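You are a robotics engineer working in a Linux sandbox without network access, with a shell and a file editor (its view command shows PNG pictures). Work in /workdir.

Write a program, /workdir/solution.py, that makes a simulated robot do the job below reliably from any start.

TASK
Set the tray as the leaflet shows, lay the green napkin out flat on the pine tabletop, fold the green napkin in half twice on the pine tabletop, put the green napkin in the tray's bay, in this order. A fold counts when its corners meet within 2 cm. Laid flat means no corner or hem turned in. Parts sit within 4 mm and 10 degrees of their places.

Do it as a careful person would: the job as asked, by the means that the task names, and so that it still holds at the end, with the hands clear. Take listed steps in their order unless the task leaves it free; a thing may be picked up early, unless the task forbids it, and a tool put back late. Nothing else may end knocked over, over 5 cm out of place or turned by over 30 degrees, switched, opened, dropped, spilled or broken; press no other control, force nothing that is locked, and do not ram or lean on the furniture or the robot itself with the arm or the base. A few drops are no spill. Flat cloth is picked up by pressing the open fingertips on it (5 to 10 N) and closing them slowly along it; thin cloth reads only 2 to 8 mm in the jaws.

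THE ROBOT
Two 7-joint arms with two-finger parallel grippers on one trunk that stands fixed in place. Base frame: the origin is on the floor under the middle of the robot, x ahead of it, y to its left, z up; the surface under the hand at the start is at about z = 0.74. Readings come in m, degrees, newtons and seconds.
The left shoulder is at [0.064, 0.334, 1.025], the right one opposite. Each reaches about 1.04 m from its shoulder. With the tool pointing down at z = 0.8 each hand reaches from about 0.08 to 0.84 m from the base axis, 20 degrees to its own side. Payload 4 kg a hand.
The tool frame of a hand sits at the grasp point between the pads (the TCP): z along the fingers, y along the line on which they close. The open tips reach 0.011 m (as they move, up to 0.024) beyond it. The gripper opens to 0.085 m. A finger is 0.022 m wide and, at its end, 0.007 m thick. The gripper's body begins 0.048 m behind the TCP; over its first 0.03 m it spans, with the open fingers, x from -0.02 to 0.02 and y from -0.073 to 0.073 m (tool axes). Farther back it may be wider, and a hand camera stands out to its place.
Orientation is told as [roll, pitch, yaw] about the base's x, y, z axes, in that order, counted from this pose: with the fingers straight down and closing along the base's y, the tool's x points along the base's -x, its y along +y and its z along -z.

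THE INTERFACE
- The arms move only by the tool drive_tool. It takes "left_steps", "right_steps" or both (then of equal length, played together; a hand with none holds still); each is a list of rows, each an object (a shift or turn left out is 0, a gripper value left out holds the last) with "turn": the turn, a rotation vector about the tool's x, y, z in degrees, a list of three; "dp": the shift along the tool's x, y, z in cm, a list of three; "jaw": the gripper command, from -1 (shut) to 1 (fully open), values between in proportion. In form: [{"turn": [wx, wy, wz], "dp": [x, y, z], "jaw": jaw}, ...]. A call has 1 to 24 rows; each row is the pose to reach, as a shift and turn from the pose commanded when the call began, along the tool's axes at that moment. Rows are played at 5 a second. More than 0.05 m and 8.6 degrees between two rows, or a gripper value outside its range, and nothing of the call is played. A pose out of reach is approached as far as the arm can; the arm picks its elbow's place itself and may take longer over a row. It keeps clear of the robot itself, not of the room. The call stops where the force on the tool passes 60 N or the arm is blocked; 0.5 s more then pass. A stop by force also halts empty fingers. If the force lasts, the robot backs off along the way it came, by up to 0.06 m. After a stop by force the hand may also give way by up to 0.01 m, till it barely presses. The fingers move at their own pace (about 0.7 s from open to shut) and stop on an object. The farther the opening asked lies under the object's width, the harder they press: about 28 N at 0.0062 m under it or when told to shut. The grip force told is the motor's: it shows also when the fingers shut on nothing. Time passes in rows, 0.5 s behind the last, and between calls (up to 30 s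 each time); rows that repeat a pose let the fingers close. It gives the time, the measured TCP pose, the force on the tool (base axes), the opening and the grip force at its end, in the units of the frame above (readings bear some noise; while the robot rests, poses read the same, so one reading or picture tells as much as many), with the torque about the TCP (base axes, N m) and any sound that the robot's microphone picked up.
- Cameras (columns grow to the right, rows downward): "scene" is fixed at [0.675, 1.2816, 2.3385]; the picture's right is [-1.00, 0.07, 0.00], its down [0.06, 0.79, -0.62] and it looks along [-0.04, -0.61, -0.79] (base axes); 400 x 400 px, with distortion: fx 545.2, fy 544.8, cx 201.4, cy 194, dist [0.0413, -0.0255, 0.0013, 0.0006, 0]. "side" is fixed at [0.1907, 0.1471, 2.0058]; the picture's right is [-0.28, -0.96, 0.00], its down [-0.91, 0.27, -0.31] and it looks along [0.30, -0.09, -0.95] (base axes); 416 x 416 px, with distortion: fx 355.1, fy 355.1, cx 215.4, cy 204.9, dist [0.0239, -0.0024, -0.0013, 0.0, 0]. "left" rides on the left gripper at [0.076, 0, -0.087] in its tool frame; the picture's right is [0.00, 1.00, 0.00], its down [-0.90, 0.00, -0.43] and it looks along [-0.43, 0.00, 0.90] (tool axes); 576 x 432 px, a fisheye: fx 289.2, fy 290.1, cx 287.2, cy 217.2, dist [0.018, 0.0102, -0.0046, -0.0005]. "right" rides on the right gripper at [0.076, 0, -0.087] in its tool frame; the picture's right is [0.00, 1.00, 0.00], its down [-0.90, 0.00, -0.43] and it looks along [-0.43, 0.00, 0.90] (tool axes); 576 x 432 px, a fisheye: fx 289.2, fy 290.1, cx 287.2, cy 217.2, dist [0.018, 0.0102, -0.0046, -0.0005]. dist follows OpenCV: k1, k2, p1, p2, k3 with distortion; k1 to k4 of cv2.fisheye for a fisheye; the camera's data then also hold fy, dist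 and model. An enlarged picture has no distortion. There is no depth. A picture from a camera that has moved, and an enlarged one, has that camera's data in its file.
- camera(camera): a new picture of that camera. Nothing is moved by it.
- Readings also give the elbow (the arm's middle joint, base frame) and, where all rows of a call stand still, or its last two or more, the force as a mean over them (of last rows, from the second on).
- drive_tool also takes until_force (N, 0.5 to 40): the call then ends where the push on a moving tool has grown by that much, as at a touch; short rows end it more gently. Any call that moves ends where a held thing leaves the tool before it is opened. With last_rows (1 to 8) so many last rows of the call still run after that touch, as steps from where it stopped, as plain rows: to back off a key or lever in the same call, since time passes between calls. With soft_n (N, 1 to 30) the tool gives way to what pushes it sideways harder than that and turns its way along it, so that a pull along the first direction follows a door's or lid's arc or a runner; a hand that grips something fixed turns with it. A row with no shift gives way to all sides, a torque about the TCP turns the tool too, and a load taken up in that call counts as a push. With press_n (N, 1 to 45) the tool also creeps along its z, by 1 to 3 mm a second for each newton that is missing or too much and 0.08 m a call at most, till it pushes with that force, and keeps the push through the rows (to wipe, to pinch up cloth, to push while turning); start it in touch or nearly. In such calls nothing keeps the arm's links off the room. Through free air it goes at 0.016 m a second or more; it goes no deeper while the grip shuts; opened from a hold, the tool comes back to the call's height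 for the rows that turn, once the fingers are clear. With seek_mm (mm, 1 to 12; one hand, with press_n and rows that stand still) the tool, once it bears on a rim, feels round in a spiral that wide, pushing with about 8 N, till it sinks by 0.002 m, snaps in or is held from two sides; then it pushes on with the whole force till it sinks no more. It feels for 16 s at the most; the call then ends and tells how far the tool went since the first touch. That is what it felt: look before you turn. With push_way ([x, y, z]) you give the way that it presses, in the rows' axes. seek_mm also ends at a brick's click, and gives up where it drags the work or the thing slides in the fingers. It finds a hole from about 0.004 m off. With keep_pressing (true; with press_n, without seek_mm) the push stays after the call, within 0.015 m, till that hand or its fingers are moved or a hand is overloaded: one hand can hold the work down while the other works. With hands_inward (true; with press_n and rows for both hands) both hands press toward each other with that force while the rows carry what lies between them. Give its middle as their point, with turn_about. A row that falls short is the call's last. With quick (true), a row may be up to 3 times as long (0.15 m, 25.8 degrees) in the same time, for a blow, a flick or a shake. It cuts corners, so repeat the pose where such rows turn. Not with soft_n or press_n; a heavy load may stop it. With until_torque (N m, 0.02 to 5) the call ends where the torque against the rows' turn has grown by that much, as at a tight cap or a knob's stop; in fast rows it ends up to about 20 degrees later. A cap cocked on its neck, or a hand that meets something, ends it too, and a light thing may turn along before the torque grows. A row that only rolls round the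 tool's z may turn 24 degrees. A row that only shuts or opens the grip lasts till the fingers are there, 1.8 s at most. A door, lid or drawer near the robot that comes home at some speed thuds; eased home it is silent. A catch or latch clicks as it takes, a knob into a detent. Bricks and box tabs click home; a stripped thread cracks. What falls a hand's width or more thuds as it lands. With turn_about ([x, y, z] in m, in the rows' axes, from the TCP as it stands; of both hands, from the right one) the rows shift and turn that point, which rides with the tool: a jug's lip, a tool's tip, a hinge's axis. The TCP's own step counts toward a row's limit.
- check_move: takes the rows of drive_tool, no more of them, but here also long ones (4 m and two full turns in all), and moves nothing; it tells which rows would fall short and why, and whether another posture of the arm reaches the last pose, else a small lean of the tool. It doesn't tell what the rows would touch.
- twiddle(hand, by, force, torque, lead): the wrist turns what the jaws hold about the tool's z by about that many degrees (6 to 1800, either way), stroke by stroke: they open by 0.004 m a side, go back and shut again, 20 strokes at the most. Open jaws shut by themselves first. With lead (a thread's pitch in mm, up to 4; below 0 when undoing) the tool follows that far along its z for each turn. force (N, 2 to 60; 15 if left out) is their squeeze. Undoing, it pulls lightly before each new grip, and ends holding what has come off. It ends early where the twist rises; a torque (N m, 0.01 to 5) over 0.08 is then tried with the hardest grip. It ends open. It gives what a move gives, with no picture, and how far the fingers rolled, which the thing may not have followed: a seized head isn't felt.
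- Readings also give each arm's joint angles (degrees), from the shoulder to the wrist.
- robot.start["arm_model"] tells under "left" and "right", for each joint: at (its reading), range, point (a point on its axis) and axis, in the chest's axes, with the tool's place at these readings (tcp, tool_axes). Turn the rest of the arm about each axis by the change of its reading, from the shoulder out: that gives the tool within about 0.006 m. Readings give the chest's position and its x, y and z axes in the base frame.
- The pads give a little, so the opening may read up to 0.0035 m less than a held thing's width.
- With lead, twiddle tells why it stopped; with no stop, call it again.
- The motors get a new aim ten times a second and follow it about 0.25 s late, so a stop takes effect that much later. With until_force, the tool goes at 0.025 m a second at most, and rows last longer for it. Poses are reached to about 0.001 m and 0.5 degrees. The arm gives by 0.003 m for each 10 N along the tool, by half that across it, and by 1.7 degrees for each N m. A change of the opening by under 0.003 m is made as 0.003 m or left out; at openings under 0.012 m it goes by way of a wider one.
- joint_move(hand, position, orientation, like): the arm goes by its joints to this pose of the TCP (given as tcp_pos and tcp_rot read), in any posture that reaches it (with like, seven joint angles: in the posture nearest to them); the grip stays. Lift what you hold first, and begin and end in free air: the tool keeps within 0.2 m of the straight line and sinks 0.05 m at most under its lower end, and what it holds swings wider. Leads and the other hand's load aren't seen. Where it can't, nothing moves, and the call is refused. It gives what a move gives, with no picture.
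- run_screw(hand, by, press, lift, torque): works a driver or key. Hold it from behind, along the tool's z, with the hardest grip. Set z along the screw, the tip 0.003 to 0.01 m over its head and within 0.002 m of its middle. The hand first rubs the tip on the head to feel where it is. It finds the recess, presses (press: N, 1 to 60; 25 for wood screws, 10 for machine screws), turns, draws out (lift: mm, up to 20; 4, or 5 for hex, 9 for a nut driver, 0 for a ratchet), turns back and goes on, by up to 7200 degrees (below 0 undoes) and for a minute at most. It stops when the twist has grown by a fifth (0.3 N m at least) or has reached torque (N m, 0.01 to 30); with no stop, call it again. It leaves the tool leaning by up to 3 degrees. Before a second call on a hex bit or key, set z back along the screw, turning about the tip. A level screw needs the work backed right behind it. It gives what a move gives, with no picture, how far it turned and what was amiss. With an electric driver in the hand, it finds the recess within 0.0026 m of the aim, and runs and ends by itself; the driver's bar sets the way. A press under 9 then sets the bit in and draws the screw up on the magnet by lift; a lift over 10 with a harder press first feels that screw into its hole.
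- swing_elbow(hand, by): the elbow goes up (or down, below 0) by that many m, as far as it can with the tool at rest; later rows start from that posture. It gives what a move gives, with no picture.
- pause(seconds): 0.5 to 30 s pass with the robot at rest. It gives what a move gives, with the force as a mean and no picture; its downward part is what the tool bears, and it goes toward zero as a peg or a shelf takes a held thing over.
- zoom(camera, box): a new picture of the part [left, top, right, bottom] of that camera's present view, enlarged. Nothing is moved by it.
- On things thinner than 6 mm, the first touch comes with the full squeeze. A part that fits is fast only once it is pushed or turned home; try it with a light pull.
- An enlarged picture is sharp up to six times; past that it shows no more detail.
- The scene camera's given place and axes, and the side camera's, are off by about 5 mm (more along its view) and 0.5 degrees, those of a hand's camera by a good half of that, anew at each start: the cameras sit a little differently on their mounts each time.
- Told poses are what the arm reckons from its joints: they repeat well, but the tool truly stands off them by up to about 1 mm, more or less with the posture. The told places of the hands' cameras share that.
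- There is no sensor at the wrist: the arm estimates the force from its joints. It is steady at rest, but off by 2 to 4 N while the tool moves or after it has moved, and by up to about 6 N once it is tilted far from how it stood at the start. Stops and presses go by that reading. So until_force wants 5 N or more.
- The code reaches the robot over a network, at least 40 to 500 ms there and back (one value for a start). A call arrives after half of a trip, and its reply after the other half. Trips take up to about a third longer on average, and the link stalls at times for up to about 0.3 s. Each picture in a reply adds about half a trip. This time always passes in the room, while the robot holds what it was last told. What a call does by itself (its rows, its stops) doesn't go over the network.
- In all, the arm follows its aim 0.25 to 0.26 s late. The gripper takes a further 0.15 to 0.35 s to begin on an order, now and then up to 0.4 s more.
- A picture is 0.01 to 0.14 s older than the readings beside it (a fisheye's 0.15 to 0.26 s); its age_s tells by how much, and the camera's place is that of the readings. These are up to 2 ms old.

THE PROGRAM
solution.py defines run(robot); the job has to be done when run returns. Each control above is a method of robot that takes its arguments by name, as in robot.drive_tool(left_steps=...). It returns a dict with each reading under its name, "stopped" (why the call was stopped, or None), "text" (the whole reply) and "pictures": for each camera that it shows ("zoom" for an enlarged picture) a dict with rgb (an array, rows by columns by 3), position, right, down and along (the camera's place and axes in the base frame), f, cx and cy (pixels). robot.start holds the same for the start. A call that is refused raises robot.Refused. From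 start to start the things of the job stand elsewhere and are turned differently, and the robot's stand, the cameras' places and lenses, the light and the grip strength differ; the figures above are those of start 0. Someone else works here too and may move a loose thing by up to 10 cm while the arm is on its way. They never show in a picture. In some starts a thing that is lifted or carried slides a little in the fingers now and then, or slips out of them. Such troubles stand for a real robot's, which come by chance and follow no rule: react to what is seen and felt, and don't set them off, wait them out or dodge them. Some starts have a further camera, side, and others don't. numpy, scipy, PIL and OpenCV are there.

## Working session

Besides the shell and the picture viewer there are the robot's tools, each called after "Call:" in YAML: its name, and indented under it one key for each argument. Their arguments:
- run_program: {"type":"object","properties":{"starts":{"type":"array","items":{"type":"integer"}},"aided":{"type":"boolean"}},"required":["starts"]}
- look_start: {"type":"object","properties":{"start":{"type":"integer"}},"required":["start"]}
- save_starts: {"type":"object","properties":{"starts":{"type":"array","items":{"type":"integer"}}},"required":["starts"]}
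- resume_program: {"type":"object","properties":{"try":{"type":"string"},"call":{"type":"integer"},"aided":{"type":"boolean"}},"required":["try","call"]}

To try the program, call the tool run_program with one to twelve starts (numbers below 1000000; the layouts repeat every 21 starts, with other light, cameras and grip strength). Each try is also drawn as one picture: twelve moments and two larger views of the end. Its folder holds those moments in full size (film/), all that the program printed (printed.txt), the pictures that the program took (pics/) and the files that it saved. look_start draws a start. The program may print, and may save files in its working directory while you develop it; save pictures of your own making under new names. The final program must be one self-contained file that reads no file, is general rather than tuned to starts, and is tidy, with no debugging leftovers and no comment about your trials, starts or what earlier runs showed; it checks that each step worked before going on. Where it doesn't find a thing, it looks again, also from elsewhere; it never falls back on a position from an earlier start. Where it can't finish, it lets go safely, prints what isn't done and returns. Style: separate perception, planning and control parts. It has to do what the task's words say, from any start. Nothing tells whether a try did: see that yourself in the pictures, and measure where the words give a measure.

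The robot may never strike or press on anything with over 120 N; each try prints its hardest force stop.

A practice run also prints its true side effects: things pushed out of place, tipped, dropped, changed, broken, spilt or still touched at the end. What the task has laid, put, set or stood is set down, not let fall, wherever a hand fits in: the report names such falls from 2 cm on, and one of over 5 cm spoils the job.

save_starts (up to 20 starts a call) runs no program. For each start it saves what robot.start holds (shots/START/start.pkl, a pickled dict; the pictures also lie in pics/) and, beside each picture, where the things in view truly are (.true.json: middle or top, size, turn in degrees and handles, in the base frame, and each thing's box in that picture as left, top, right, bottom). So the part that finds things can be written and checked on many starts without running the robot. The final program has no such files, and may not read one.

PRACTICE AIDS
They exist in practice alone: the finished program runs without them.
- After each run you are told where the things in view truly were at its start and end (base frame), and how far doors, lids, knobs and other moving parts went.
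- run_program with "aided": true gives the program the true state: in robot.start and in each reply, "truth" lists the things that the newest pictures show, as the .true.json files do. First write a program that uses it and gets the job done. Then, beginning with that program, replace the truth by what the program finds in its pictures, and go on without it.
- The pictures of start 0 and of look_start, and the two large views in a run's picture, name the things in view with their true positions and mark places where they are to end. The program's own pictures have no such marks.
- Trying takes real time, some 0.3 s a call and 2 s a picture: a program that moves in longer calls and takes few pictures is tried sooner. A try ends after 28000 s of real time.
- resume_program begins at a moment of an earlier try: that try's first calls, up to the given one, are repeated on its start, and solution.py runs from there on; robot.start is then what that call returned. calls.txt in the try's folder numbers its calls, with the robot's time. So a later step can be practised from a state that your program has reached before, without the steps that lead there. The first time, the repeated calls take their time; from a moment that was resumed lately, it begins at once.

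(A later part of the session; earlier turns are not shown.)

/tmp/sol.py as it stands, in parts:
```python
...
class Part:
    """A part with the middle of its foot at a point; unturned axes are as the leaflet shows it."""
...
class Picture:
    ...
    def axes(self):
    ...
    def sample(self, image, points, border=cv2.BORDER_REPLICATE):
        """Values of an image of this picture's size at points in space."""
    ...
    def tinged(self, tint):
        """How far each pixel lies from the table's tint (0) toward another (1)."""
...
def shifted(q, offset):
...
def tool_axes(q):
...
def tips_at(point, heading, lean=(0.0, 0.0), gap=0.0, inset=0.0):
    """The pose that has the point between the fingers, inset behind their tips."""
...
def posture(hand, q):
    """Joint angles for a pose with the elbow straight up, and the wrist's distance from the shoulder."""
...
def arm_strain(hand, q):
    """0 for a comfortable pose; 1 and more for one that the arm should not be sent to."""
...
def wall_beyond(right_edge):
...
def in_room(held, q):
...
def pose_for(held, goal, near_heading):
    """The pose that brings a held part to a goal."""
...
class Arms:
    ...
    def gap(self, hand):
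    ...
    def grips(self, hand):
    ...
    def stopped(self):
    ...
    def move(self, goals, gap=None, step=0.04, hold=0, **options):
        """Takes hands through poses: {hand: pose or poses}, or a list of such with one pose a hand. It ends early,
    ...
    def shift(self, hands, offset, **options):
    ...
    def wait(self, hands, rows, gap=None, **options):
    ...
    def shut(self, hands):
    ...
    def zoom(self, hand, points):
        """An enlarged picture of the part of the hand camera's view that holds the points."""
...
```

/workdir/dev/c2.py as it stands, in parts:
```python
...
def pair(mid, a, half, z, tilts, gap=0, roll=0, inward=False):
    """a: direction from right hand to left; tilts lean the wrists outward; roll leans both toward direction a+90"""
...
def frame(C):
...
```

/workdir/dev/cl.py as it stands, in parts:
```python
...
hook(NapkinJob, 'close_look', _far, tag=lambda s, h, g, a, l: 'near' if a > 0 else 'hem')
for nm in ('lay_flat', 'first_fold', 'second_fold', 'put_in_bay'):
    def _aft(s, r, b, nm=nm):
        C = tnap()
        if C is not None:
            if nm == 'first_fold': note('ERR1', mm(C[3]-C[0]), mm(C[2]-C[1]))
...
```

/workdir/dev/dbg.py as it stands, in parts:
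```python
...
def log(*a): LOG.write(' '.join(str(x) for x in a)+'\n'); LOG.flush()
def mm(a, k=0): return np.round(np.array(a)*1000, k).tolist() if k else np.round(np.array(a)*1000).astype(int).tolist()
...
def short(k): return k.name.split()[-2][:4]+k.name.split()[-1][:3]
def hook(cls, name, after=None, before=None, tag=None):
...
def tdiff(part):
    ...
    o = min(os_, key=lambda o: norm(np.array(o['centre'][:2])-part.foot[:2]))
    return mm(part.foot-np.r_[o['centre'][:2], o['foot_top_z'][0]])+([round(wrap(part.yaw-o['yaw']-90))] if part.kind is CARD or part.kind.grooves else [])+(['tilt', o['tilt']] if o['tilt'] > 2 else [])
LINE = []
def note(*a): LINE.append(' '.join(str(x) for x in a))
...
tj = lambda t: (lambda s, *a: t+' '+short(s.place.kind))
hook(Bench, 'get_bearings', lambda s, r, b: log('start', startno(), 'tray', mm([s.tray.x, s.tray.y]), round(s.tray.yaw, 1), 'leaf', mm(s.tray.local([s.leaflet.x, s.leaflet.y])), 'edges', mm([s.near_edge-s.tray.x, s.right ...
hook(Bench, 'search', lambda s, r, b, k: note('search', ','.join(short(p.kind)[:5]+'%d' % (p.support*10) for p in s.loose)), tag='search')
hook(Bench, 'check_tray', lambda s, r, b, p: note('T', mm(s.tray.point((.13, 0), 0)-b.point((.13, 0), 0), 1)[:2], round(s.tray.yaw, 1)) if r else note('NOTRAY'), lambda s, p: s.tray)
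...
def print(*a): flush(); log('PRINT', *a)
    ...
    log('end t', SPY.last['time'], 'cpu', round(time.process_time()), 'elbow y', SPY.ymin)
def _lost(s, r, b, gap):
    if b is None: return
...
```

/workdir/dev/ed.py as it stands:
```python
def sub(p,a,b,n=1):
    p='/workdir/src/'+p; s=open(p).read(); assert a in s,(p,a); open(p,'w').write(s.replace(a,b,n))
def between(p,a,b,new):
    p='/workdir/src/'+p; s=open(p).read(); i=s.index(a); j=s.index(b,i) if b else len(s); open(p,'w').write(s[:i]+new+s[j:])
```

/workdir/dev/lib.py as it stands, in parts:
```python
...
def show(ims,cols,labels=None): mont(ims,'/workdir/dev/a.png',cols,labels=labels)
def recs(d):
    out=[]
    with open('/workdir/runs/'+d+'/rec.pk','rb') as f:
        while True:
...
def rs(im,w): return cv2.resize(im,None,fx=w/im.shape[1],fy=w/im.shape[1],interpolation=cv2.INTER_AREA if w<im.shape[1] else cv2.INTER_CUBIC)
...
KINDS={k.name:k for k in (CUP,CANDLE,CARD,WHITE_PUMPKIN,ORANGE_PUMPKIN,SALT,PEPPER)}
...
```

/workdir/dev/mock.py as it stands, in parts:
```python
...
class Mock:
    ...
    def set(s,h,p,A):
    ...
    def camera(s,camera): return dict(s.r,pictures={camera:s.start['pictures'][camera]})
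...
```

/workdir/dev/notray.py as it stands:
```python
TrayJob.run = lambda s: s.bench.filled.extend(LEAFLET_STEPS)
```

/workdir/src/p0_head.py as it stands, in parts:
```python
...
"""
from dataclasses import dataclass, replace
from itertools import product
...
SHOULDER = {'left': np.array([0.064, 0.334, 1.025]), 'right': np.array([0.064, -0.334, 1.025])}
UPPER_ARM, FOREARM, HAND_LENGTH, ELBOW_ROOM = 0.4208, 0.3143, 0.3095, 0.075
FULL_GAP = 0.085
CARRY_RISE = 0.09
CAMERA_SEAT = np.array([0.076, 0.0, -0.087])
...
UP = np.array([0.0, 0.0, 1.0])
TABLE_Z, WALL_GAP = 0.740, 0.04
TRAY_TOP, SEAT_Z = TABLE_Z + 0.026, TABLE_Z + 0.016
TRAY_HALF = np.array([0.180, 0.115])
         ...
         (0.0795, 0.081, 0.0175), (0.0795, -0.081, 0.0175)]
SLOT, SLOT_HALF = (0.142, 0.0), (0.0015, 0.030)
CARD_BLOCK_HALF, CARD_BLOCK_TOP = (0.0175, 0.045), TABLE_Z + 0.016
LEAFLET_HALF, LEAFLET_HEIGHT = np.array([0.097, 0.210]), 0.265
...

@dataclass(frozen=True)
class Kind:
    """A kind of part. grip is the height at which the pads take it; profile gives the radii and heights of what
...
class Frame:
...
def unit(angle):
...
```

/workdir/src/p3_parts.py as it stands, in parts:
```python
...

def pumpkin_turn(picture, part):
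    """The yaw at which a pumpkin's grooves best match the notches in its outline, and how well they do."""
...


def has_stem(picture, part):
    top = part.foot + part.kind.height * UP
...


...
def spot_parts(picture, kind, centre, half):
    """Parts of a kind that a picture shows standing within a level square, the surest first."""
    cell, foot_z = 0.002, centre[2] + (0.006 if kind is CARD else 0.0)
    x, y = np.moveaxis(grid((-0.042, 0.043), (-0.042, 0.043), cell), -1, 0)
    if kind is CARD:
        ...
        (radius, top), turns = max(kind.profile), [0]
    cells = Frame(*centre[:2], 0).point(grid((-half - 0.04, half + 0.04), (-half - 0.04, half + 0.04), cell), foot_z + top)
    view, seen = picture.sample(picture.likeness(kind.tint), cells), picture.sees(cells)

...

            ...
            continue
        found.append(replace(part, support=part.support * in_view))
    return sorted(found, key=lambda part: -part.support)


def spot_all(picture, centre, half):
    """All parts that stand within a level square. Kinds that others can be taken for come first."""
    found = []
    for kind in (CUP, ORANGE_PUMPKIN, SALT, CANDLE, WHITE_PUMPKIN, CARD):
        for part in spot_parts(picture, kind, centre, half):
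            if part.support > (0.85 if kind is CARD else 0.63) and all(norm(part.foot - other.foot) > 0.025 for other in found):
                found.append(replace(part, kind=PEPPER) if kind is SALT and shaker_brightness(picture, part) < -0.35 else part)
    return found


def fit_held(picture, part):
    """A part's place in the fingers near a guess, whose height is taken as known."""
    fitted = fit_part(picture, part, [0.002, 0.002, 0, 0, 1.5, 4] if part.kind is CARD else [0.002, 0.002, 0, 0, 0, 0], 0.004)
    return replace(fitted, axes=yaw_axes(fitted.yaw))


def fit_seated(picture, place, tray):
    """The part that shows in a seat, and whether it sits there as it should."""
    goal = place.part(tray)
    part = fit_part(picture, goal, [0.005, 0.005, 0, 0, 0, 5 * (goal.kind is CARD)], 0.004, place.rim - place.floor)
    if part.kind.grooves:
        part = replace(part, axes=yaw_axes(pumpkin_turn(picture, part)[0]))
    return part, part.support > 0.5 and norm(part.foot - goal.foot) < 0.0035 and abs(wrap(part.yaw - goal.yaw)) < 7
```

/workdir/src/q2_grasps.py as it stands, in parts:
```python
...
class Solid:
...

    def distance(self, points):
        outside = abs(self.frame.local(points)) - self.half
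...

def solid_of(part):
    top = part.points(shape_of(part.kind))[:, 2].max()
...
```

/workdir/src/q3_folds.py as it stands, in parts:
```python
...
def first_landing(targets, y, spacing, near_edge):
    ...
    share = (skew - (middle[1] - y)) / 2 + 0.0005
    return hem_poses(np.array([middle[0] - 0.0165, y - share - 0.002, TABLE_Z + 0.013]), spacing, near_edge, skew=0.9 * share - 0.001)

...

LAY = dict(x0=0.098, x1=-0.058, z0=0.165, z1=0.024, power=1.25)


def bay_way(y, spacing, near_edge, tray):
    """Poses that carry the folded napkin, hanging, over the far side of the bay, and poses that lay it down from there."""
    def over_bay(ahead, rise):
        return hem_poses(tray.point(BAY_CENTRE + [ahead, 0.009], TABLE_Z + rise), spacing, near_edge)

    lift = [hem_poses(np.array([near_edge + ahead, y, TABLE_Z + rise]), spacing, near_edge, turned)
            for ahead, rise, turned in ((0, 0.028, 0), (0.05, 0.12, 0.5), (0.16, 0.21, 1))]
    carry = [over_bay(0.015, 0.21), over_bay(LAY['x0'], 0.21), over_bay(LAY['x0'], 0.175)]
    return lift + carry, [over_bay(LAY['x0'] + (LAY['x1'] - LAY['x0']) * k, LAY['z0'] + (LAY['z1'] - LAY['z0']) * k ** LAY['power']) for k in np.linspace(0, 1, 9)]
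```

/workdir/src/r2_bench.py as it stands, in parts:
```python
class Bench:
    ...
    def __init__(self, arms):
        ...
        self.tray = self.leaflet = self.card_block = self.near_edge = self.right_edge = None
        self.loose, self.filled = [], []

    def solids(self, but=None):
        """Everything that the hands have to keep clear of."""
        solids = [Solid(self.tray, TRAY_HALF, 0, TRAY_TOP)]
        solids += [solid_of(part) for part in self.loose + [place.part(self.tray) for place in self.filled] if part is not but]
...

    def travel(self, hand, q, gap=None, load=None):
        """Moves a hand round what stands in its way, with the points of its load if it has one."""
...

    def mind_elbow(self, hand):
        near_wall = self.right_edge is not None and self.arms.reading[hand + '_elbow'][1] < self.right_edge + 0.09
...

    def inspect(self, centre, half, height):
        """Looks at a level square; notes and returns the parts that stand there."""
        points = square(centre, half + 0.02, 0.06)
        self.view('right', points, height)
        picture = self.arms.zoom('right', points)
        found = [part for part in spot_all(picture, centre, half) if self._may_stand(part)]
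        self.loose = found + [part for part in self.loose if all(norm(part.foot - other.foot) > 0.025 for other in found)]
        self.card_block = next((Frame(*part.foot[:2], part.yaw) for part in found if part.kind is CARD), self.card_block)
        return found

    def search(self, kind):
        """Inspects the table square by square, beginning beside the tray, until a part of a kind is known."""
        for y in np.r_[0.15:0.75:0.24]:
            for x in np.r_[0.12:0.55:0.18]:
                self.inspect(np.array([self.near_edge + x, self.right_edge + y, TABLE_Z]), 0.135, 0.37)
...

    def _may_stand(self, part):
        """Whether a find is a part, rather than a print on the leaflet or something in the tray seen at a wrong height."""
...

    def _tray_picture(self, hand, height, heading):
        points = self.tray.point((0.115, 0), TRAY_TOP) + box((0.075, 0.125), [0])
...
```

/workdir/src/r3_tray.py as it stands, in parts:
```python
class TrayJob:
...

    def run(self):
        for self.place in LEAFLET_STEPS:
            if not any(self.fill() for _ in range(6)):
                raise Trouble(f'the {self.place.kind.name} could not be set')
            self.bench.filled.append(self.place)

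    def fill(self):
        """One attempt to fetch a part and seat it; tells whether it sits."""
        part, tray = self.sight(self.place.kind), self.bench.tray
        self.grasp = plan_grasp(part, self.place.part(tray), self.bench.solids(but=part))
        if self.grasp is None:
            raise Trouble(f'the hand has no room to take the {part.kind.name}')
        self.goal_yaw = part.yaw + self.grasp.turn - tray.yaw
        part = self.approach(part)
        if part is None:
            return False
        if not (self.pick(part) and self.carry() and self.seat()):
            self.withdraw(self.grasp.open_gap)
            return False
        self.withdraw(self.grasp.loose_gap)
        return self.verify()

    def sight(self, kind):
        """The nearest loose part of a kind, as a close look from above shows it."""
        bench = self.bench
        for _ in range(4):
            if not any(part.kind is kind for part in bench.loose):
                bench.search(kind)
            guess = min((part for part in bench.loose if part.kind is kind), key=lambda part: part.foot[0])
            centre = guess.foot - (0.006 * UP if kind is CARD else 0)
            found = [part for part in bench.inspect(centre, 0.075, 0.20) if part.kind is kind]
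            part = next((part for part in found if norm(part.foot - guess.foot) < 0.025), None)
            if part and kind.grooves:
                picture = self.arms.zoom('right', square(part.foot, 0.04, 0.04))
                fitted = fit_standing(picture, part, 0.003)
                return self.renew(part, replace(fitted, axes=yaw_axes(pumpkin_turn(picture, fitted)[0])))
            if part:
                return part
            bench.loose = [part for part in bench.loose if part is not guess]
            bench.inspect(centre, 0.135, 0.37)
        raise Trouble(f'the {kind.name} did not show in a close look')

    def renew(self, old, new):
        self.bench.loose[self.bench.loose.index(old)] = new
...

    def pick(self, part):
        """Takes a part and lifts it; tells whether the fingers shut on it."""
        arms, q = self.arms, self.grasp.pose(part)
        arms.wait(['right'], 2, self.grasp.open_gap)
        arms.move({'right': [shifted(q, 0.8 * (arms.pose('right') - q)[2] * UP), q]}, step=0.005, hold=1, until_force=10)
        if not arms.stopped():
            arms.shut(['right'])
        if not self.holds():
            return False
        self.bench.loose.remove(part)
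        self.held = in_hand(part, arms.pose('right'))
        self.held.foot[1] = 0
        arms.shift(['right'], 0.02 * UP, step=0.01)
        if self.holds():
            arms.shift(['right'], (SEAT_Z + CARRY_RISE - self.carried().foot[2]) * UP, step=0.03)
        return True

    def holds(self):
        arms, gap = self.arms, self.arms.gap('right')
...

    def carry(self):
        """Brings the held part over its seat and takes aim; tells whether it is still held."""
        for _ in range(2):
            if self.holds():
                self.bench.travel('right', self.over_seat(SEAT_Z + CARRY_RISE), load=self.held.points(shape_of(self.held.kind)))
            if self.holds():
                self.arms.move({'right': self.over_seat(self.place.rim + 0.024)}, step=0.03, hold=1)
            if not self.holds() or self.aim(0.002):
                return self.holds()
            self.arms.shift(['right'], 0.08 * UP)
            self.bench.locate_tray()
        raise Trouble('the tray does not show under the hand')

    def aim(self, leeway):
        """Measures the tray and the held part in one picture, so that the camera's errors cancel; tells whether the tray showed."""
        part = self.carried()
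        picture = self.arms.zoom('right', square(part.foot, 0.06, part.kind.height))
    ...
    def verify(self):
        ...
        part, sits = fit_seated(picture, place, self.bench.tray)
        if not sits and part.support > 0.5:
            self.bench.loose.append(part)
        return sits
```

```bash
cd /workdir/dev; python - <<'E'
from ed import *
# --- perception
between('p3_parts.py','def pumpkin_turn','def has_stem','''def pumpkin_turn(picture, part, expected=None):
    """The yaw at which a pumpkin's grooves best match the notches in its outline and the creases on its top."""
    bearings = np.arange(360.0)

    def round_about(image, radii, heights):
        return picture.sample(image, part.foot + np.array([unit(bearings) * r + z * UP for r, z in zip(radii, heights)])).mean(0)

    def ripple(wave):
        return direction(wave - ndimage.gaussian_filter1d(wave, 10, mode='wrap') + 1e-9)

    lit = np.clip((picture.shade - np.median(picture.sample(picture.shade, part.foot + ring(0.012, 0.032))) + 0.9) / 0.5, 0, 1)
    body = ripple(round_about(np.float32(np.clip(picture.tinged(part.kind.tint), 0, 1) * lit), np.linspace(0.016, 0.021, 11), [0.018] * 11))
    if part.kind is WHITE_PUMPKIN:
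        body = (body + ripple(round_about(picture.shade, np.linspace(0.011, 0.0155, 10), np.linspace(0.0333, 0.0303, 10)))) / 2
    grooves = ripple(np.exp(-(wrap(bearings[:, None] - part.kind.grooves) / 5) ** 2).sum(1))
    match = np.array([-body @ np.roll(grooves, turn) for turn in range(360)])
    return wrap(np.argmax(match if expected is None else match + 0.06 * (abs(wrap(bearings - expected)) < 12)))


''')
sub('p3_parts.py','yaw_axes(pumpkin_turn(picture, part)[0])','yaw_axes(pumpkin_turn(picture, part, goal.yaw))')
sub('p3_parts.py','''    """Parts of a kind that a picture shows standing within a level square, the surest first."""
    cell, foot_z = 0.002, centre[2] + (0.006 if kind is CARD else 0.0)
''','''    """Parts of a kind that a picture shows standing within a level square, the surest first."""
    cell = 0.002
''')
sub('p3_parts.py','foot_z + top)','centre[2] + top)')
sub('p3_parts.py','''        found.append(replace(part, support=part.support * in_view))
''','''        if part.support * in_view > (0.8 if kind is CARD else 0.63):
            found.append(replace(part, support=part.support * in_view))
''')
between('p3_parts.py','def spot_all','def fit_held','''def spot_all(picture, centre, half):
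    """All parts that stand within a square on the table. Kinds that others can be taken for come first."""
    found = []
    for kind in (CUP, ORANGE_PUMPKIN, SALT, CANDLE, WHITE_PUMPKIN, CARD):
        for part in spot_parts(picture, kind, np.r_[centre[:2], CARD_FOOT if kind is CARD else TABLE_Z], half):
            if apart(part, found):
                found.append(replace(part, kind=PEPPER) if kind is SALT and shaker_brightness(picture, part) < -0.35 else part)
    return found


def spot_in_tray(picture, kind, centre, half, tray):
    """Parts of a kind that stand on the tray, in its bay or in one of its seats."""
    found = []
    for level in (SEAT_Z, TRAY_TOP, BAY_Z):
        for part in spot_parts(picture, kind, np.r_[centre[:2], level], half):
            if floor_at(tray.local(part.foot), kind) == level and apart(part, found):
                found.append(part)
    return found


def apart(part, others):
    return all(norm((part.foot - other.foot)[:2]) > 0.025 for other in others)


def floor_at(spot, kind):
    """The height of what a part of a kind stands on, at a spot given in the tray's axes."""
    if (abs(spot) > TRAY_HALF + 0.005).any():
        return TABLE_Z
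    if (abs(spot - BAY_CENTRE) < BAY_HALF).all():
        return BAY_Z
    seats = [(*SLOT, CARD.radius + 0.002)] if kind is CARD else WELLS
    return SEAT_Z if any(norm(spot - (x, y)) < radius - kind.radius + 0.003 for x, y, radius in seats) else TRAY_TOP


''')
sub('p0_head.py',"CARD_BLOCK_HALF, CARD_BLOCK_TOP = (0.0175, 0.045), TABLE_Z + 0.016","CARD_BLOCK_HALF, CARD_BLOCK_TOP, CARD_FOOT = (0.0175, 0.045), TABLE_Z + 0.016, TABLE_Z + 0.006")
sub('p0_head.py',"CARRY_RISE = 0.09","CARRY_RISE, HEADROOM = 0.07, 0.024")
# --- planning
between('q2_grasps.py','    def distance(self','def solid_of','''    def beside(self, points):
        """How far points lie to the side of it."""
        outside = abs(self.frame.local(points)) - self.half
        outside[..., 0] = (outside[..., 0] + self.taper * (points[..., 2] - TABLE_Z)) / np.hypot(1, self.taper)
        return norm(np.maximum(outside, 0)) + np.minimum(outside.max(-1), 0) - self.radius

    def distance(self, points):
        flat, above = self.beside(points), points[..., 2] - self.top
        return np.hypot(np.maximum(flat, 0), np.maximum(above, 0)) + np.minimum(np.maximum(flat, above), 0)


def tray_solids(tray):
    """The tray's floor, the block that holds the seats, and the three walls of the bay."""
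    def slab(low, high, top=TRAY_TOP):
        return Solid(Frame(*tray.point(np.add(low, high) / 2, 0)[:2], tray.yaw), np.subtract(high, low) / 2, 0, top)

    (x, y), (near, right), (far, left) = TRAY_HALF, BAY_CENTRE - BAY_HALF, BAY_CENTRE + BAY_HALF
    return [slab((-x, -y), (x, y), BAY_Z), slab((far, -y), (x, y)), slab((-x, -y), (near, y)), slab((-x, -y), (x, right)), slab((-x, left), (x, y))]


''')
sub('q2_grasps.py','''@dataclass(frozen=True)
class Grasp:''','''def low_route(start, goal, outline, held, solids, edges):
    """Way points that carry a held part round or just over the solids and away from the table's near and right edges,
    so that it has not far to fall. Under it there is always room to slide down a little in the fingers."""
    length = norm((goal - start)[:2])
    share = np.linspace(0, 1, 4 + int(length / 0.012))[:, None]
    straight, aside = start + share * (goal - start), np.r_[unit(bearing(goal - start) + 90), 0, 0, 0]
    turned = np.array([tool_axes(q).T for q in straight])
    sag = (HEADROOM - 0.008) * UP
    offsets = np.concatenate([outline @ turned, held.points(hull_of(held.kind)) @ turned - sag], axis=1)
    low, tall = ([solid for solid in solids if (solid.top > TABLE_Z + 0.15) == high] for high in (False, True))
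    ways = []
    for bow, twist in product(np.linspace(-0.12, 0.12, 9), np.linspace(-0.05, 0.05, 5)):
        way = straight + aside * min(1, length / 0.2) * (bow * np.sin(np.pi * share) + twist * np.sin(2 * np.pi * share))
        points = way[:, None, :3] + offsets
        floor = np.max([np.where(solid.beside(points) < 0.011, solid.top, TABLE_Z) for solid in low], axis=0)
        heights = (floor - offsets[..., 2]).max(1) + 0.008
        heights = np.minimum(np.maximum.accumulate(heights), np.maximum.accumulate(heights[::-1])[::-1])
        steps = np.r_[0, norm(np.diff(way[:, :2], axis=0))]
        way[:, 2] = (ndimage.maximum_filter1d(heights, 3) - abs(steps.cumsum()[:, None] - steps.cumsum())).max(1)
        feet = way[:, :3] + held.foot @ turned
        exposed = np.clip(1 - (feet[:, :2] - edges).min(1) / 0.1, 0, None)
        ways.append((steps @ (((feet[:, 2] - TABLE_Z) / 0.05) ** 2 + 0.3 + 4 * exposed), way))
    best, least = None, np.inf
    for cost, way in sorted(ways, key=lambda pair: pair[0]):
        if cost < least:
            cost += sum(40 * max(0, 0.012 - clearance('right', q, outline, tall)) + 10 * max(0, arm_strain('right', q) - 1) for q in way[::2])
            if cost < least:
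                best, least = way, cost
    return np.vstack([best, goal])


@dataclass(frozen=True)
class Grasp:''')
sub('q2_grasps.py','''def solid_of(part):''','''def hull_of(kind):
    """Points round the foot and the top of a part."""
    if kind is CARD:
        return np.array([(0, y, z) for y in np.linspace(-1, 1, 7) * CARD.radius for z in (0, CARD.height)])
    return np.vstack([ring(kind.radius, z, 12) for z in (0, kind.height)] + [np.zeros(3)])


def solid_of(part):''')
# --- bench
sub('r2_bench.py',"self.loose, self.filled = [], []","self.loose, self.filled, self.stray = [], [], None")
sub('r2_bench.py',"solids = [Solid(self.tray, TRAY_HALF, 0, TRAY_TOP)]","solids = tray_solids(self.tray)")
between('r2_bench.py','    def travel','    def mind_elbow','''    def travel(self, hand, q, gap):
        """Moves an empty hand round what stands in its way."""
        self.mind_elbow(hand)
        self.arms.move({hand: route(hand, self.arms.pose(hand), q, hand_points(gap), self.solids())}, gap, hold=1)

''')
between('r2_bench.py','    def inspect','    def search','''    def inspect(self, centre, half, height):
        """Looks at a level square; notes and returns the parts that stand there, and in the tray if one has strayed."""
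        points = square(centre, half + 0.02, 0.06)
        self.view('right', points, height)
        picture = self.arms.zoom('right', points)
        found = [part for part in spot_all(picture, centre, half) if self._on_table(part)]
        if self.stray:
            seated = [place.part(self.tray) for place in self.filled if (place.kind, self.stray) != (CUP, CANDLE)]
            found += [part for part in spot_in_tray(picture, self.stray, centre, half, self.tray) if apart(part, seated + found)]
        self.loose = found + [part for part in self.loose if apart(part, found)]
        self.card_block = next((Frame(*part.foot[:2], part.yaw) for part in found if part.foot[2] == CARD_FOOT), self.card_block)
        return found

''')
between('r2_bench.py','    def _may_stand','    def _tray_picture','''    def _on_table(self, part):
        """Whether a find is a part, rather than a print on the leaflet or something in the tray seen at a wrong height."""
        return leaflet_solid(self.leaflet).beside(part.foot) > 0.005 and floor_at(self.tray.local(part.foot), part.kind) == TABLE_Z

''')
sub('r2_bench.py',"if part.foot[2] == CARD_FOOT)","if abs(part.foot[2] - CARD_FOOT) < 0.001)")
# --- tray job
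between('r3_tray.py','    def run(self)','    def renew','''    def run(self):
        for self.place in LEAFLET_STEPS:
            setbacks = 0
            for _ in range(8):
                try:
                    if self.fill():
                        break
                except Trouble:
                    setbacks += 1
                    if setbacks > 2:
                        raise
                    if self.recover():
                        break
            else:
                raise Trouble(f'the {self.place.kind.name} could not be set')
            self.bench.filled.append(self.place)
            self.bench.stray = None

    def fill(self):
        """One attempt to fetch a part and seat it; tells whether it sits."""
        self.held = None
        part, tray = self.sight(self.place.kind), self.bench.tray
        self.grasp = plan_grasp(part, self.place.part(tray), self.bench.solids(but=part))
        if self.grasp is None:
            raise Trouble(f'the hand has no room to take the {part.kind.name}')
        self.goal_yaw = part.yaw + self.grasp.turn - tray.yaw
        part = self.approach(part)
        if part is None:
            return False
        if not (self.pick(part) and self.carry() and self.seat()):
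            return self.recover()
        self.withdraw(self.grasp.loose_gap)
        return self.verify()

    def recover(self):
        """Sets down what is still between the fingers and looks for a part that has left them; tells whether it is in its seat."""
        arms, bench = self.arms, self.bench
        spot = np.r_[arms.pose('right')[:2], TABLE_Z]
        if self.held and arms.grips('right') and arms.gap('right') > 0.0003:
            arms.shift(['right'], min(0, TABLE_Z - self.carried().foot[2]) * UP, step=0.005, until_force=6)
        self.withdraw(min(arms.gap('right') + 0.006, FULL_GAP) if arms.gap('right') > 0.0003 else 0.0)
        if not self.held:
            return False
        bench.stray = self.place.kind
        if self.verify():
            return True
        bench.inspect(spot, 0.135, 0.37)
        return False

    def sight(self, kind):
        """A loose part of a kind, as a close look from above shows it: one that has strayed onto the tray, else the nearest."""
        bench = self.bench
        for _ in range(4):
            if not any(part.kind is kind for part in bench.loose):
                bench.search(kind)
            guess = min((part for part in bench.loose if part.kind is kind), key=lambda part: (part.foot[2] < BAY_Z, part.foot[0]))
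            found = [part for part in bench.inspect(guess.foot, 0.075, 0.20) if part.kind is kind]
            part = next((part for part in found if not apart(part, [guess])), None)
            if part and kind.grooves:
                picture = self.arms.zoom('right', square(part.foot, 0.04, 0.04))
                fitted = fit_standing(picture, part, 0.003)
                return self.renew(part, replace(fitted, axes=yaw_axes(pumpkin_turn(picture, fitted))))
            if part:
                return part
            bench.loose = [part for part in bench.loose if part is not guess]
            bench.inspect(guess.foot, 0.135, 0.37)
        raise Trouble(f'the {kind.name} did not show in a close look')

''')
between('r3_tray.py','    def pick(self','    def holds','''    def pick(self, part):
        """Takes hold of a part; tells whether the fingers shut on it."""
        arms, q = self.arms, self.grasp.pose(part)
        arms.wait(['right'], 2, self.grasp.open_gap)
        arms.move({'right': [shifted(q, 0.8 * (arms.pose('right') - q)[2] * UP), q]}, step=0.005, hold=1, until_force=10)
        if not arms.stopped():
            arms.shut(['right'])
        if not self.holds():
            return False
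        self.bench.loose.remove(part)
        self.held = in_hand(part, arms.pose('right'))
        self.held.foot[1] = 0
        return True

''')
between('r3_tray.py','    def carry(self','    def aim','''    def carry(self):
        """Brings the held part over its seat and takes aim; tells whether it is still held."""
        arms, bench = self.arms, self.bench
        for _ in range(2):
            way = low_route(arms.pose('right'), self.over_seat(self.place.rim + HEADROOM), hand_points(self.grasp.width), self.held,
                            bench.solids(), (bench.near_edge, bench.right_edge))
            arms.move({'right': way[0]}, step=0.01)
            if self.holds():
                arms.move({'right': way[1:]}, step=0.02, hold=1)
            if not self.holds() or self.aim(0.002):
                return self.holds()
            arms.shift(['right'], 0.08 * UP)
            bench.locate_tray()
        raise Trouble('the tray does not show under the hand')

''')
sub('r3_tray.py','''        if not sits and part.support > 0.5:
            self.bench.loose.append(part)
''','''        self.bench.loose = [other for other in self.bench.loose if apart(other, [part])]
        if not sits:
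            self.bench.stray = place.kind
            self.bench.loose += [part] * bool(part.support > 0.5)
''')
# --- folds
sub('q3_folds.py','''LAY = dict(x0=0.098, x1=-0.058, z0=0.165, z1=0.024, power=1.25)


''','''def straight_wrist(hand, point, heading):
    """The pose that has the fingertips at a point and the hand in line with the forearm."""
    home, lower = SHOULDER[hand] - point, FOREARM + HAND_LENGTH + tip_length(0)
    rise = np.arcsin(home[2] / norm(home)) + np.arccos((home @ home + lower ** 2 - UPPER_ARM ** 2) / (2 * norm(home) * lower))
    return tips_at(point, heading, (90 - np.degrees(rise)) * unit(bearing(home)))


''')
between('q3_folds.py','    lift = [hem_poses','', '''    lift = [hem_poses(np.array([near_edge + ahead, y, TABLE_Z + rise]), spacing, near_edge, turned)
            for ahead, rise, turned in ((0, 0.028, 0), (0.04, 0.10, 0.4), (0.16, 0.21, 1))]
    lift[1]['right'] = straight_wrist('right', np.array([near_edge + 0.04, y - spacing / 2, TABLE_Z + 0.10]), lift[1]['right'][3])
    carry = [over_bay(0.015, 0.21), over_bay(0.098, 0.21), over_bay(0.098, 0.175)]
    return lift + carry, [over_bay(0.098 - 0.156 * k, 0.165 - 0.141 * k ** 1.25) for k in np.linspace(0, 1, 9)]
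''')
sub('q3_folds.py','''and poses that lay it down from there."""''','''and poses that lay it down from there.
    The right wrist passes through straight as it rises; passing beside that, it would be wound half a turn."""''')
E
python t20.py; python - <<'E'
from lib import *
from t20 import miss
e=.32
for p in bay_way(.4,.1,e,Frame(.545,-.12,0))[0][:3]: print(p['right'],posture('right',p['right'])[0].round())
E
grep -h -o 'ERR1 [^t]*' ../runs/03[123]*/log.txt; grep -h -o 'ERR2 [^t]*' ../runs/03[123]*/log.txt
```

```text
0.495 f1 (-7.9, 1.7, -23, -22) f2 (4.1, 1.2, -47, -28) bay (0.0, 1.0, -54, -39) left (-39.2, 3.0, -39, 68)
0.545 f1 (-7.6, 1.5, -26, -25) f2 (4.0, 1.2, -50, -31) bay (0.0, 1.0, -57, -41) left (-17.5, 3.0, -53, 114)
0.595 f1 (-13.7, 1.5, -13, -20) f2 (0.1, 1.1, -39, -29) bay (0.0, 1.0, -45, -36) left (-50.2, 0.0, -63, 16)
0.645 f1 (-15.4, 1.3, -6, -19) f2 (-3.3, 0.9, -27, -30) bay (0.0, 1.0, -34, -32) left (-51.0, 0.0, -71, 18)
[  0.3079   0.3356   0.7837 -40.     -32.1394 -38.3022] [ 79.  56.   0.  96. -53. -28. -61.]
[  0.3534   0.3347   0.858  -60.     -17.0122 -39.312 ] [  67.   46.    0.   91.   31.    0. -157.]
[  0.48     0.3353   0.9696 -90.       0.     -37.    ] [  49.   52.    0.   51.  -30.   52. -126.]
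ERR1 [-8, 5, -1] [13, -2, -3] 
ERR1 [-7, 4, 0] [12, -1, -2] 
ERR1 [-9, 4, -1] [12, -1, -3] 
ERR1 [-6, 2, 0] [-5, -8, -1] 
ERR1 [-1, 5, 0] [8, -3, -2] 
ERR1 [-3, 3, 0] [9, -5, -2] 
ERR1 [-3, 4, 0] [12, 0, -2] 
ERR1 [-3, 6, 0] [11, -2, -1] 
ERR2 15 [[-1, 7], [-1, -8], [2, 4], [-2, -4]] 
ERR2 11 [[1, 3], [-3, -3], [2, 5], [2, -6]] 
ERR2 13 [[1, 7], [-3, -5], [1, 5], [1, -6]] 
ERR2 12 [[-1, 5], [-1, 3], [7, -3], [-4, -5]] 
ERR2 9 [[-3, 3], [0, -5], [5, 2], [-2, -2]] 
ERR2 13 [[3, 6], [-4, -6], [4, 1], [-2, -1]] 
ERR2 17 [[2, 7], [-2, -9], [-1, 2], [1, 2]] 
ERR2 9 [[0, 4], [-3, -4], [3, 3], [0, -4]] 
```

```bash
cd /workdir/dev; python - <<'E'
from ed import *
sub('q3_folds.py',"middle[0] - 0.0165","middle[0] - 0.015"); sub('q3_folds.py',"skew=0.9 * share - 0.001","skew=0.9 * share - 0.0035")
s=open('dbg.py').read()
i=s.index('def _lost')
s=s[:i]+'''def _lost(s):
    if s.held is None: return
    old = SPY.tag; SPY.tag = 'lost'; k = s.place.kind; b = s.carried().foot; O = [s.bench.tray.x, s.bench.tray.y, TABLE_Z]
    T = [o for o in SPY.r.camera(camera='scene').get('truth', []) if o['name'] == k.name]; SPY.n += 1; SPY.tag = old
    note('LOST at', mm(b-O), 'gap', s.arms.gap('right'), [(mm(np.array(o['centre'])-O), o['tilt']) for o in T])
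hook(TrayJob, 'recover', None, _lost, tag=tj('lost'))
_lr = low_route
def low_route(start, goal, outline, held, solids, edges):
    t = time.process_time(); w = _lr(start, goal, outline, held, solids, edges); z = np.array([in_room(held, q).foot[2] for q in w])-TABLE_Z
    note('h%d/%d/%d' % (z[0]*1000, z.mean()*1000, z.max()*1000)); return w
_T = Trouble.__init__
def _ti(s, *a): note('TROUBLE', *a); _T(s, *a)
Trouble.__init__ = _ti
def dump(bench, **k):
    a = bench.arms; kinds = lambda p: (p.kind.name, p.foot, p.axes, p.support)
    fr = lambda f: f and (f.x, f.y, f.yaw)
    pickle.dump(dict(frames=[fr(f) for f in (bench.tray, bench.leaflet, bench.card_block)], edges=(bench.near_edge, bench.right_edge), loose=[kinds(p) for p in bench.loose], filled=len(bench.filled),
                     cams={h: (c.mount, c.table_tint) for h, c in a.camera.items()}, heading=a.heading, **k), open('state_%d.pk' % SPY.n, 'wb'))
hook(TrayJob, 'fill', None, lambda s: dump(s.bench))
'''
open('dbg.py','w').write(s)
s=open('cl.py').read()
s+='''for nm in ('lay_flat', 'first_fold', 'second_fold', 'put_in_bay'):
    hook(NapkinJob, nm, None, lambda s, nm=nm: dump(s.bench, step=nm, sheet=s.sheet and ((s.sheet.frame.x, s.sheet.frame.y, s.sheet.frame.yaw), s.sheet.half, s.sheet.outline)))
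hook(NapkinJob, 'release', None, lambda s, g: note('J', *np.round(SPY.last['right_joint angles']).astype(int)[[2, 4, 5]]))
'''
open('cl.py','w').write(s)
E
cat > t23.py <<'E'
from lib import *
import time
ims=[]
for d in ('033_start214','033_start216','033_start222','033_start224'):
    R=recs(d); L=open('/workdir/runs/'+d+'/log.txt').readline(); tx,ty=eval(L.split('tray ')[1].split(']')[0]+']'); lf=eval(L.split('leaf ')[1].split(']')[0]+']')
    tray=Frame(tx/1000,ty/1000,0); T={}
    for r in R[:12]:
        for o in r['truth']:
            if o['name'] in KINDS: T[o['name'],tuple(np.round(o['centre'][:2],2))]=Part(KINDS[o['name']],np.r_[o['centre'][:2],o['foot_top_z'][0]],yaw_axes(o['yaw']+90))
    loose=list(T.values()); filled=[]; im=np.full((620,660,3),255,np.uint8)
    px=lambda p:(int((tray.y+.2-p[1])*1000),int((tray.x+.38-p[0])*1000))
    cv2.rectangle(im,px(tray.point(TRAY_HALF,0)),px(tray.point(-TRAY_HALF,0)),(0,0,0))
    for p in loose: cv2.circle(im,px(p.foot),int(p.kind.radius*1000),(0,0,0))
    for n,pl in enumerate(LEAFLET_STEPS):
        part=min([p for p in loose if p.kind is pl.kind],key=lambda p:p.foot[0]); loose.remove(part)
        S=tray_solids(tray)+[solid_of(p) for p in loose+[f.part(tray) for f in filled]]+[leaflet_solid(Frame(*tray.point(np.array(lf)/1000,0)[:2],0)),wall_beyond(tray.y-.43)]
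        g=plan_grasp(part,pl.part(tray),S); q=g.pose(part); held=in_hand(part,q); goal=pl.part(tray,part.yaw+g.turn)
        t=time.time(); w=low_route(q,pose_for(held,replace(goal,foot=np.r_[goal.foot[:2],pl.rim+HEADROOM]),g.heading+g.turn),hand_points(g.width),held,S,(tray.x-.225,tray.y-.43)); t=time.time()-t
        F=np.array([in_room(held,q).foot for q in w]); z=mm(F[:,2]-TABLE_Z)
        print(d[9:],pl.kind.name[-6:],round(t,1),z[::4],z[-1],'min clr',mm(min(clearance('right',q,hand_points(g.width),S) for q in w)))
        for a,b in zip(F,F[1:]): cv2.line(im,px(a),px(b),[(0,160,0),(255,0,0),(0,0,255)][int(a[2]>TABLE_Z+.035)+int(a[2]>TABLE_Z+.06)],2)
        cv2.putText(im,str(n),px(F[0]),0,.5,(0,0,0)); filled.append(pl)
    ims.append(rs(im,500))
show(ims,2)
E
python t23.py
```

```text
214 er cup 0.9 [24, 50, 50, 50, 50, 50, 50] 50 min clr 33
214 er cup 1.0 [24, 58, 91, 91, 50, 50] 50 min clr 35
214 candle 1.2 [24, 24, 24, 24, 50, 50, 50, 50, 81, 80] 80 min clr 48
214 candle 0.8 [24, 24, 24, 24, 49, 81, 81] 80 min clr 35
214 s card 0.9 [24, 24, 35, 50, 50, 81] 50 min clr 21
214 umpkin 1.2 [24, 24, 24, 24, 24, 50, 50, 50, 50, 50] 50 min clr 30
214 umpkin 0.7 [24, 24, 50, 50, 50, 50] 50 min clr 15
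214 shaker 1.4 [24, 24, 24, 24, 38, 50, 50, 50, 50, 50, 50] 50 min clr 18
214 shaker 0.9 [24, 24, 24, 24, 24, 38, 50, 50] 50 min clr 18
216 er cup 1.3 [24, 24, 24, 39, 50, 50, 50, 50, 50, 50, 50] 50 min clr 26
216 er cup 0.7 [24, 24, 24, 50, 50] 50 min clr 12
216 candle 1.3 [24, 31, 58, 58, 58, 58, 58, 58, 81, 81] 80 min clr 43
216 candle 0.4 [41, 72, 81, 80] 80 min clr 47
216 s card 0.9 [24, 24, 24, 50, 50, 50, 52] 50 min clr 10
216 umpkin 0.8 [24, 40, 50, 50, 50, 50, 50] 50 min clr 30
216 umpkin 0.9 [24, 24, 24, 28, 50, 50, 50, 50] 50 min clr 15
216 shaker 1.4 [24, 24, 24, 24, 24, 24, 50, 50, 50, 74, 74] 50 min clr 28
216 shaker 0.9 [24, 24, 24, 24, 28, 50, 50] 50 min clr 18
222 er cup 1.1 [24, 24, 39, 50, 50, 50, 50, 50] 50 min clr 26
222 er cup 0.4 [24, 40, 50, 50] 50 min clr 14
222 candle 1.1 [24, 24, 38, 50, 50, 50, 50, 69, 81] 80 min clr 35
222 candle 1.0 [24, 24, 24, 24, 24, 24, 59, 81, 80] 80 min clr 18
222 s card 0.8 [24, 24, 36, 50, 50, 52, 50] 50 min clr 10
222 umpkin 1.1 [24, 24, 24, 24, 24, 50, 50, 50, 50] 50 min clr 14
222 umpkin 0.8 [24, 24, 29, 50, 50, 50] 50 min clr 16
222 shaker 1.3 [24, 24, 24, 24, 50, 50, 50, 50, 50, 50] 50 min clr 18
222 shaker 1.1 [24, 24, 24, 24, 24, 24, 50, 50, 50] 50 min clr 17
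224 er cup 1.0 [24, 39, 50, 50, 50, 50, 50] 50 min clr 32
224 er cup 0.7 [30, 71, 91, 91, 50] 50 min clr 30
224 candle 1.6 [24, 24, 24, 24, 24, 24, 24, 50, 50, 50, 58, 81, 80] 80 min clr 10
224 candle 0.8 [24, 24, 24, 29, 71, 81] 80 min clr 29
224 s card 0.7 [26, 50, 50, 50, 50] 50 min clr 12
224 umpkin 0.7 [24, 40, 50, 50, 50, 50, 50] 50 min clr 22
224 umpkin 0.8 [24, 24, 29, 50, 50, 50] 50 min clr 15
224 shaker 1.3 [24, 24, 24, 24, 50, 50, 50, 50, 50, 50] 50 min clr 17
224 shaker 0.8 [24, 24, 24, 24, 39, 50, 50] 50 min clr 18
```

View /workdir/dev/a.png

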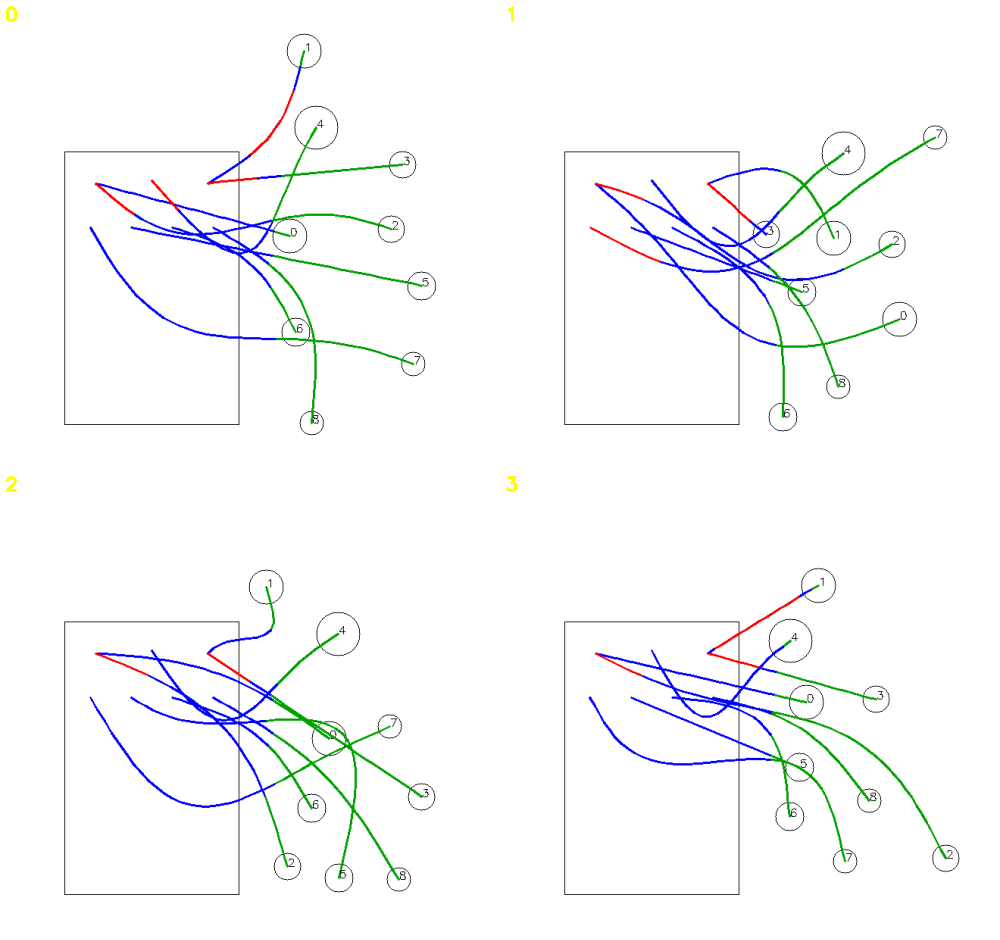

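```bash
cd /workdir/dev; python - <<'E'
from ed import *
between('r2_bench.py','    def search','    def _on_table','''    def missing(self):
        """The kinds of those parts that are neither set nor known to stand anywhere."""
        return set(Counter(place.kind for place in LEAFLET_STEPS[len(self.filled):]) - Counter(part.kind for part in self.loose))

    def search(self):
        """Inspects the table square by square, beginning beside the tray, until no part is missing. A second round
        looks from other places."""
        for xs, ys, height in (((0.12, 0.30, 0.48), (0.17, 0.41), 0.37), ((0.09, 0.21, 0.39, 0.53), (0.11, 0.29, 0.47, 0.65), 0.32)):
            for y in ys:
                for x in xs:
                    if not self.missing():
                        return
                    with suppress(Trouble):
                        self.inspect(np.array([self.near_edge + x, self.right_edge + y, TABLE_Z]), height * 0.38, height)

''')
sub('p0_head.py',"from dataclasses import","from collections import Counter\nfrom contextlib import suppress\nfrom dataclasses import")
sub('r3_tray.py','''            if not any(part.kind is kind for part in bench.loose):
                bench.search(kind)
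''','''            bench.search()
            if not any(part.kind is kind for part in bench.loose):
                raise Trouble(f'no {kind.name} was found standing on the table')
''')
s=open('dbg.py').read()
s=s.replace("""lambda s, r, b, k: note('search', ','.join(short(p.kind)[:5]+'%d' % (p.support*10) for p in s.loose)), tag='search')""","""lambda s, r, b: SPY.k > b and note('search%d' % (SPY.k-b), ','.join(short(p.kind)[:5]+'%d' % (p.support*10) for p in s.loose)), lambda s: SPY.k, tag='search')""")
open('dbg.py','w').write(s)
E
./build.sh dev/dbg.py dev/cl.py 2>&1; cat build.sh; cd ..; dev/build.sh dev/dbg.py dev/cl.py; python -m pyflakes solution.py 2>&1 | head; python dev/mock.py dbg.py cl.py notray.py | tail -c 600
```

```text
1841 solution.py
#!/bin/bash
# build.sh [dev files to append]; no args = final program
cd /workdir; cat src/p*.py src/q*.py src/r*.py "$@" > solution.py; python -m pyflakes solution.py 2>/dev/null; python -c "import ast;ast.parse(open('solution.py').read())"; wc -l solution.py
1841 solution.py
python3.13: No module named pyflakes
S [161, 350] 0 [350, 350] rag 0 ov [14, 14] cnr -14 cnr -14 hem [2.0, 2.0]  cnr 245 cnr 245 J 53 -20 76 E402 | S [160, 350] 0 [175, 350] rag 0 ov [-73, -73] t55 n47
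second_fold k8 E228 | S [210, 373] 0 [350, 175] rag 0 ov [-35, -35] E171 | S [158, 373] 0 [350, 175] rag 0 ov [17, 17] cnr -17 hem [2.0, 2.0]  cnr 245 J 53 -20 76 E361 | S [160, 373] 0 [175, 175] rag 0 ov [-73, -73] t102 n79
put_in_bay k13 E196 | S [150, 373] 0 [175, 175] rag 0 ov [-62, -62] E159 | S [70, 373] 0 [175, 175] rag 0 ov [17, 17] cnr -17 hem [2.0, 2.0]  J 53 -20 76 t157 n117
end t 157.90000000000003 cpu 7 elbow y -0.249
```

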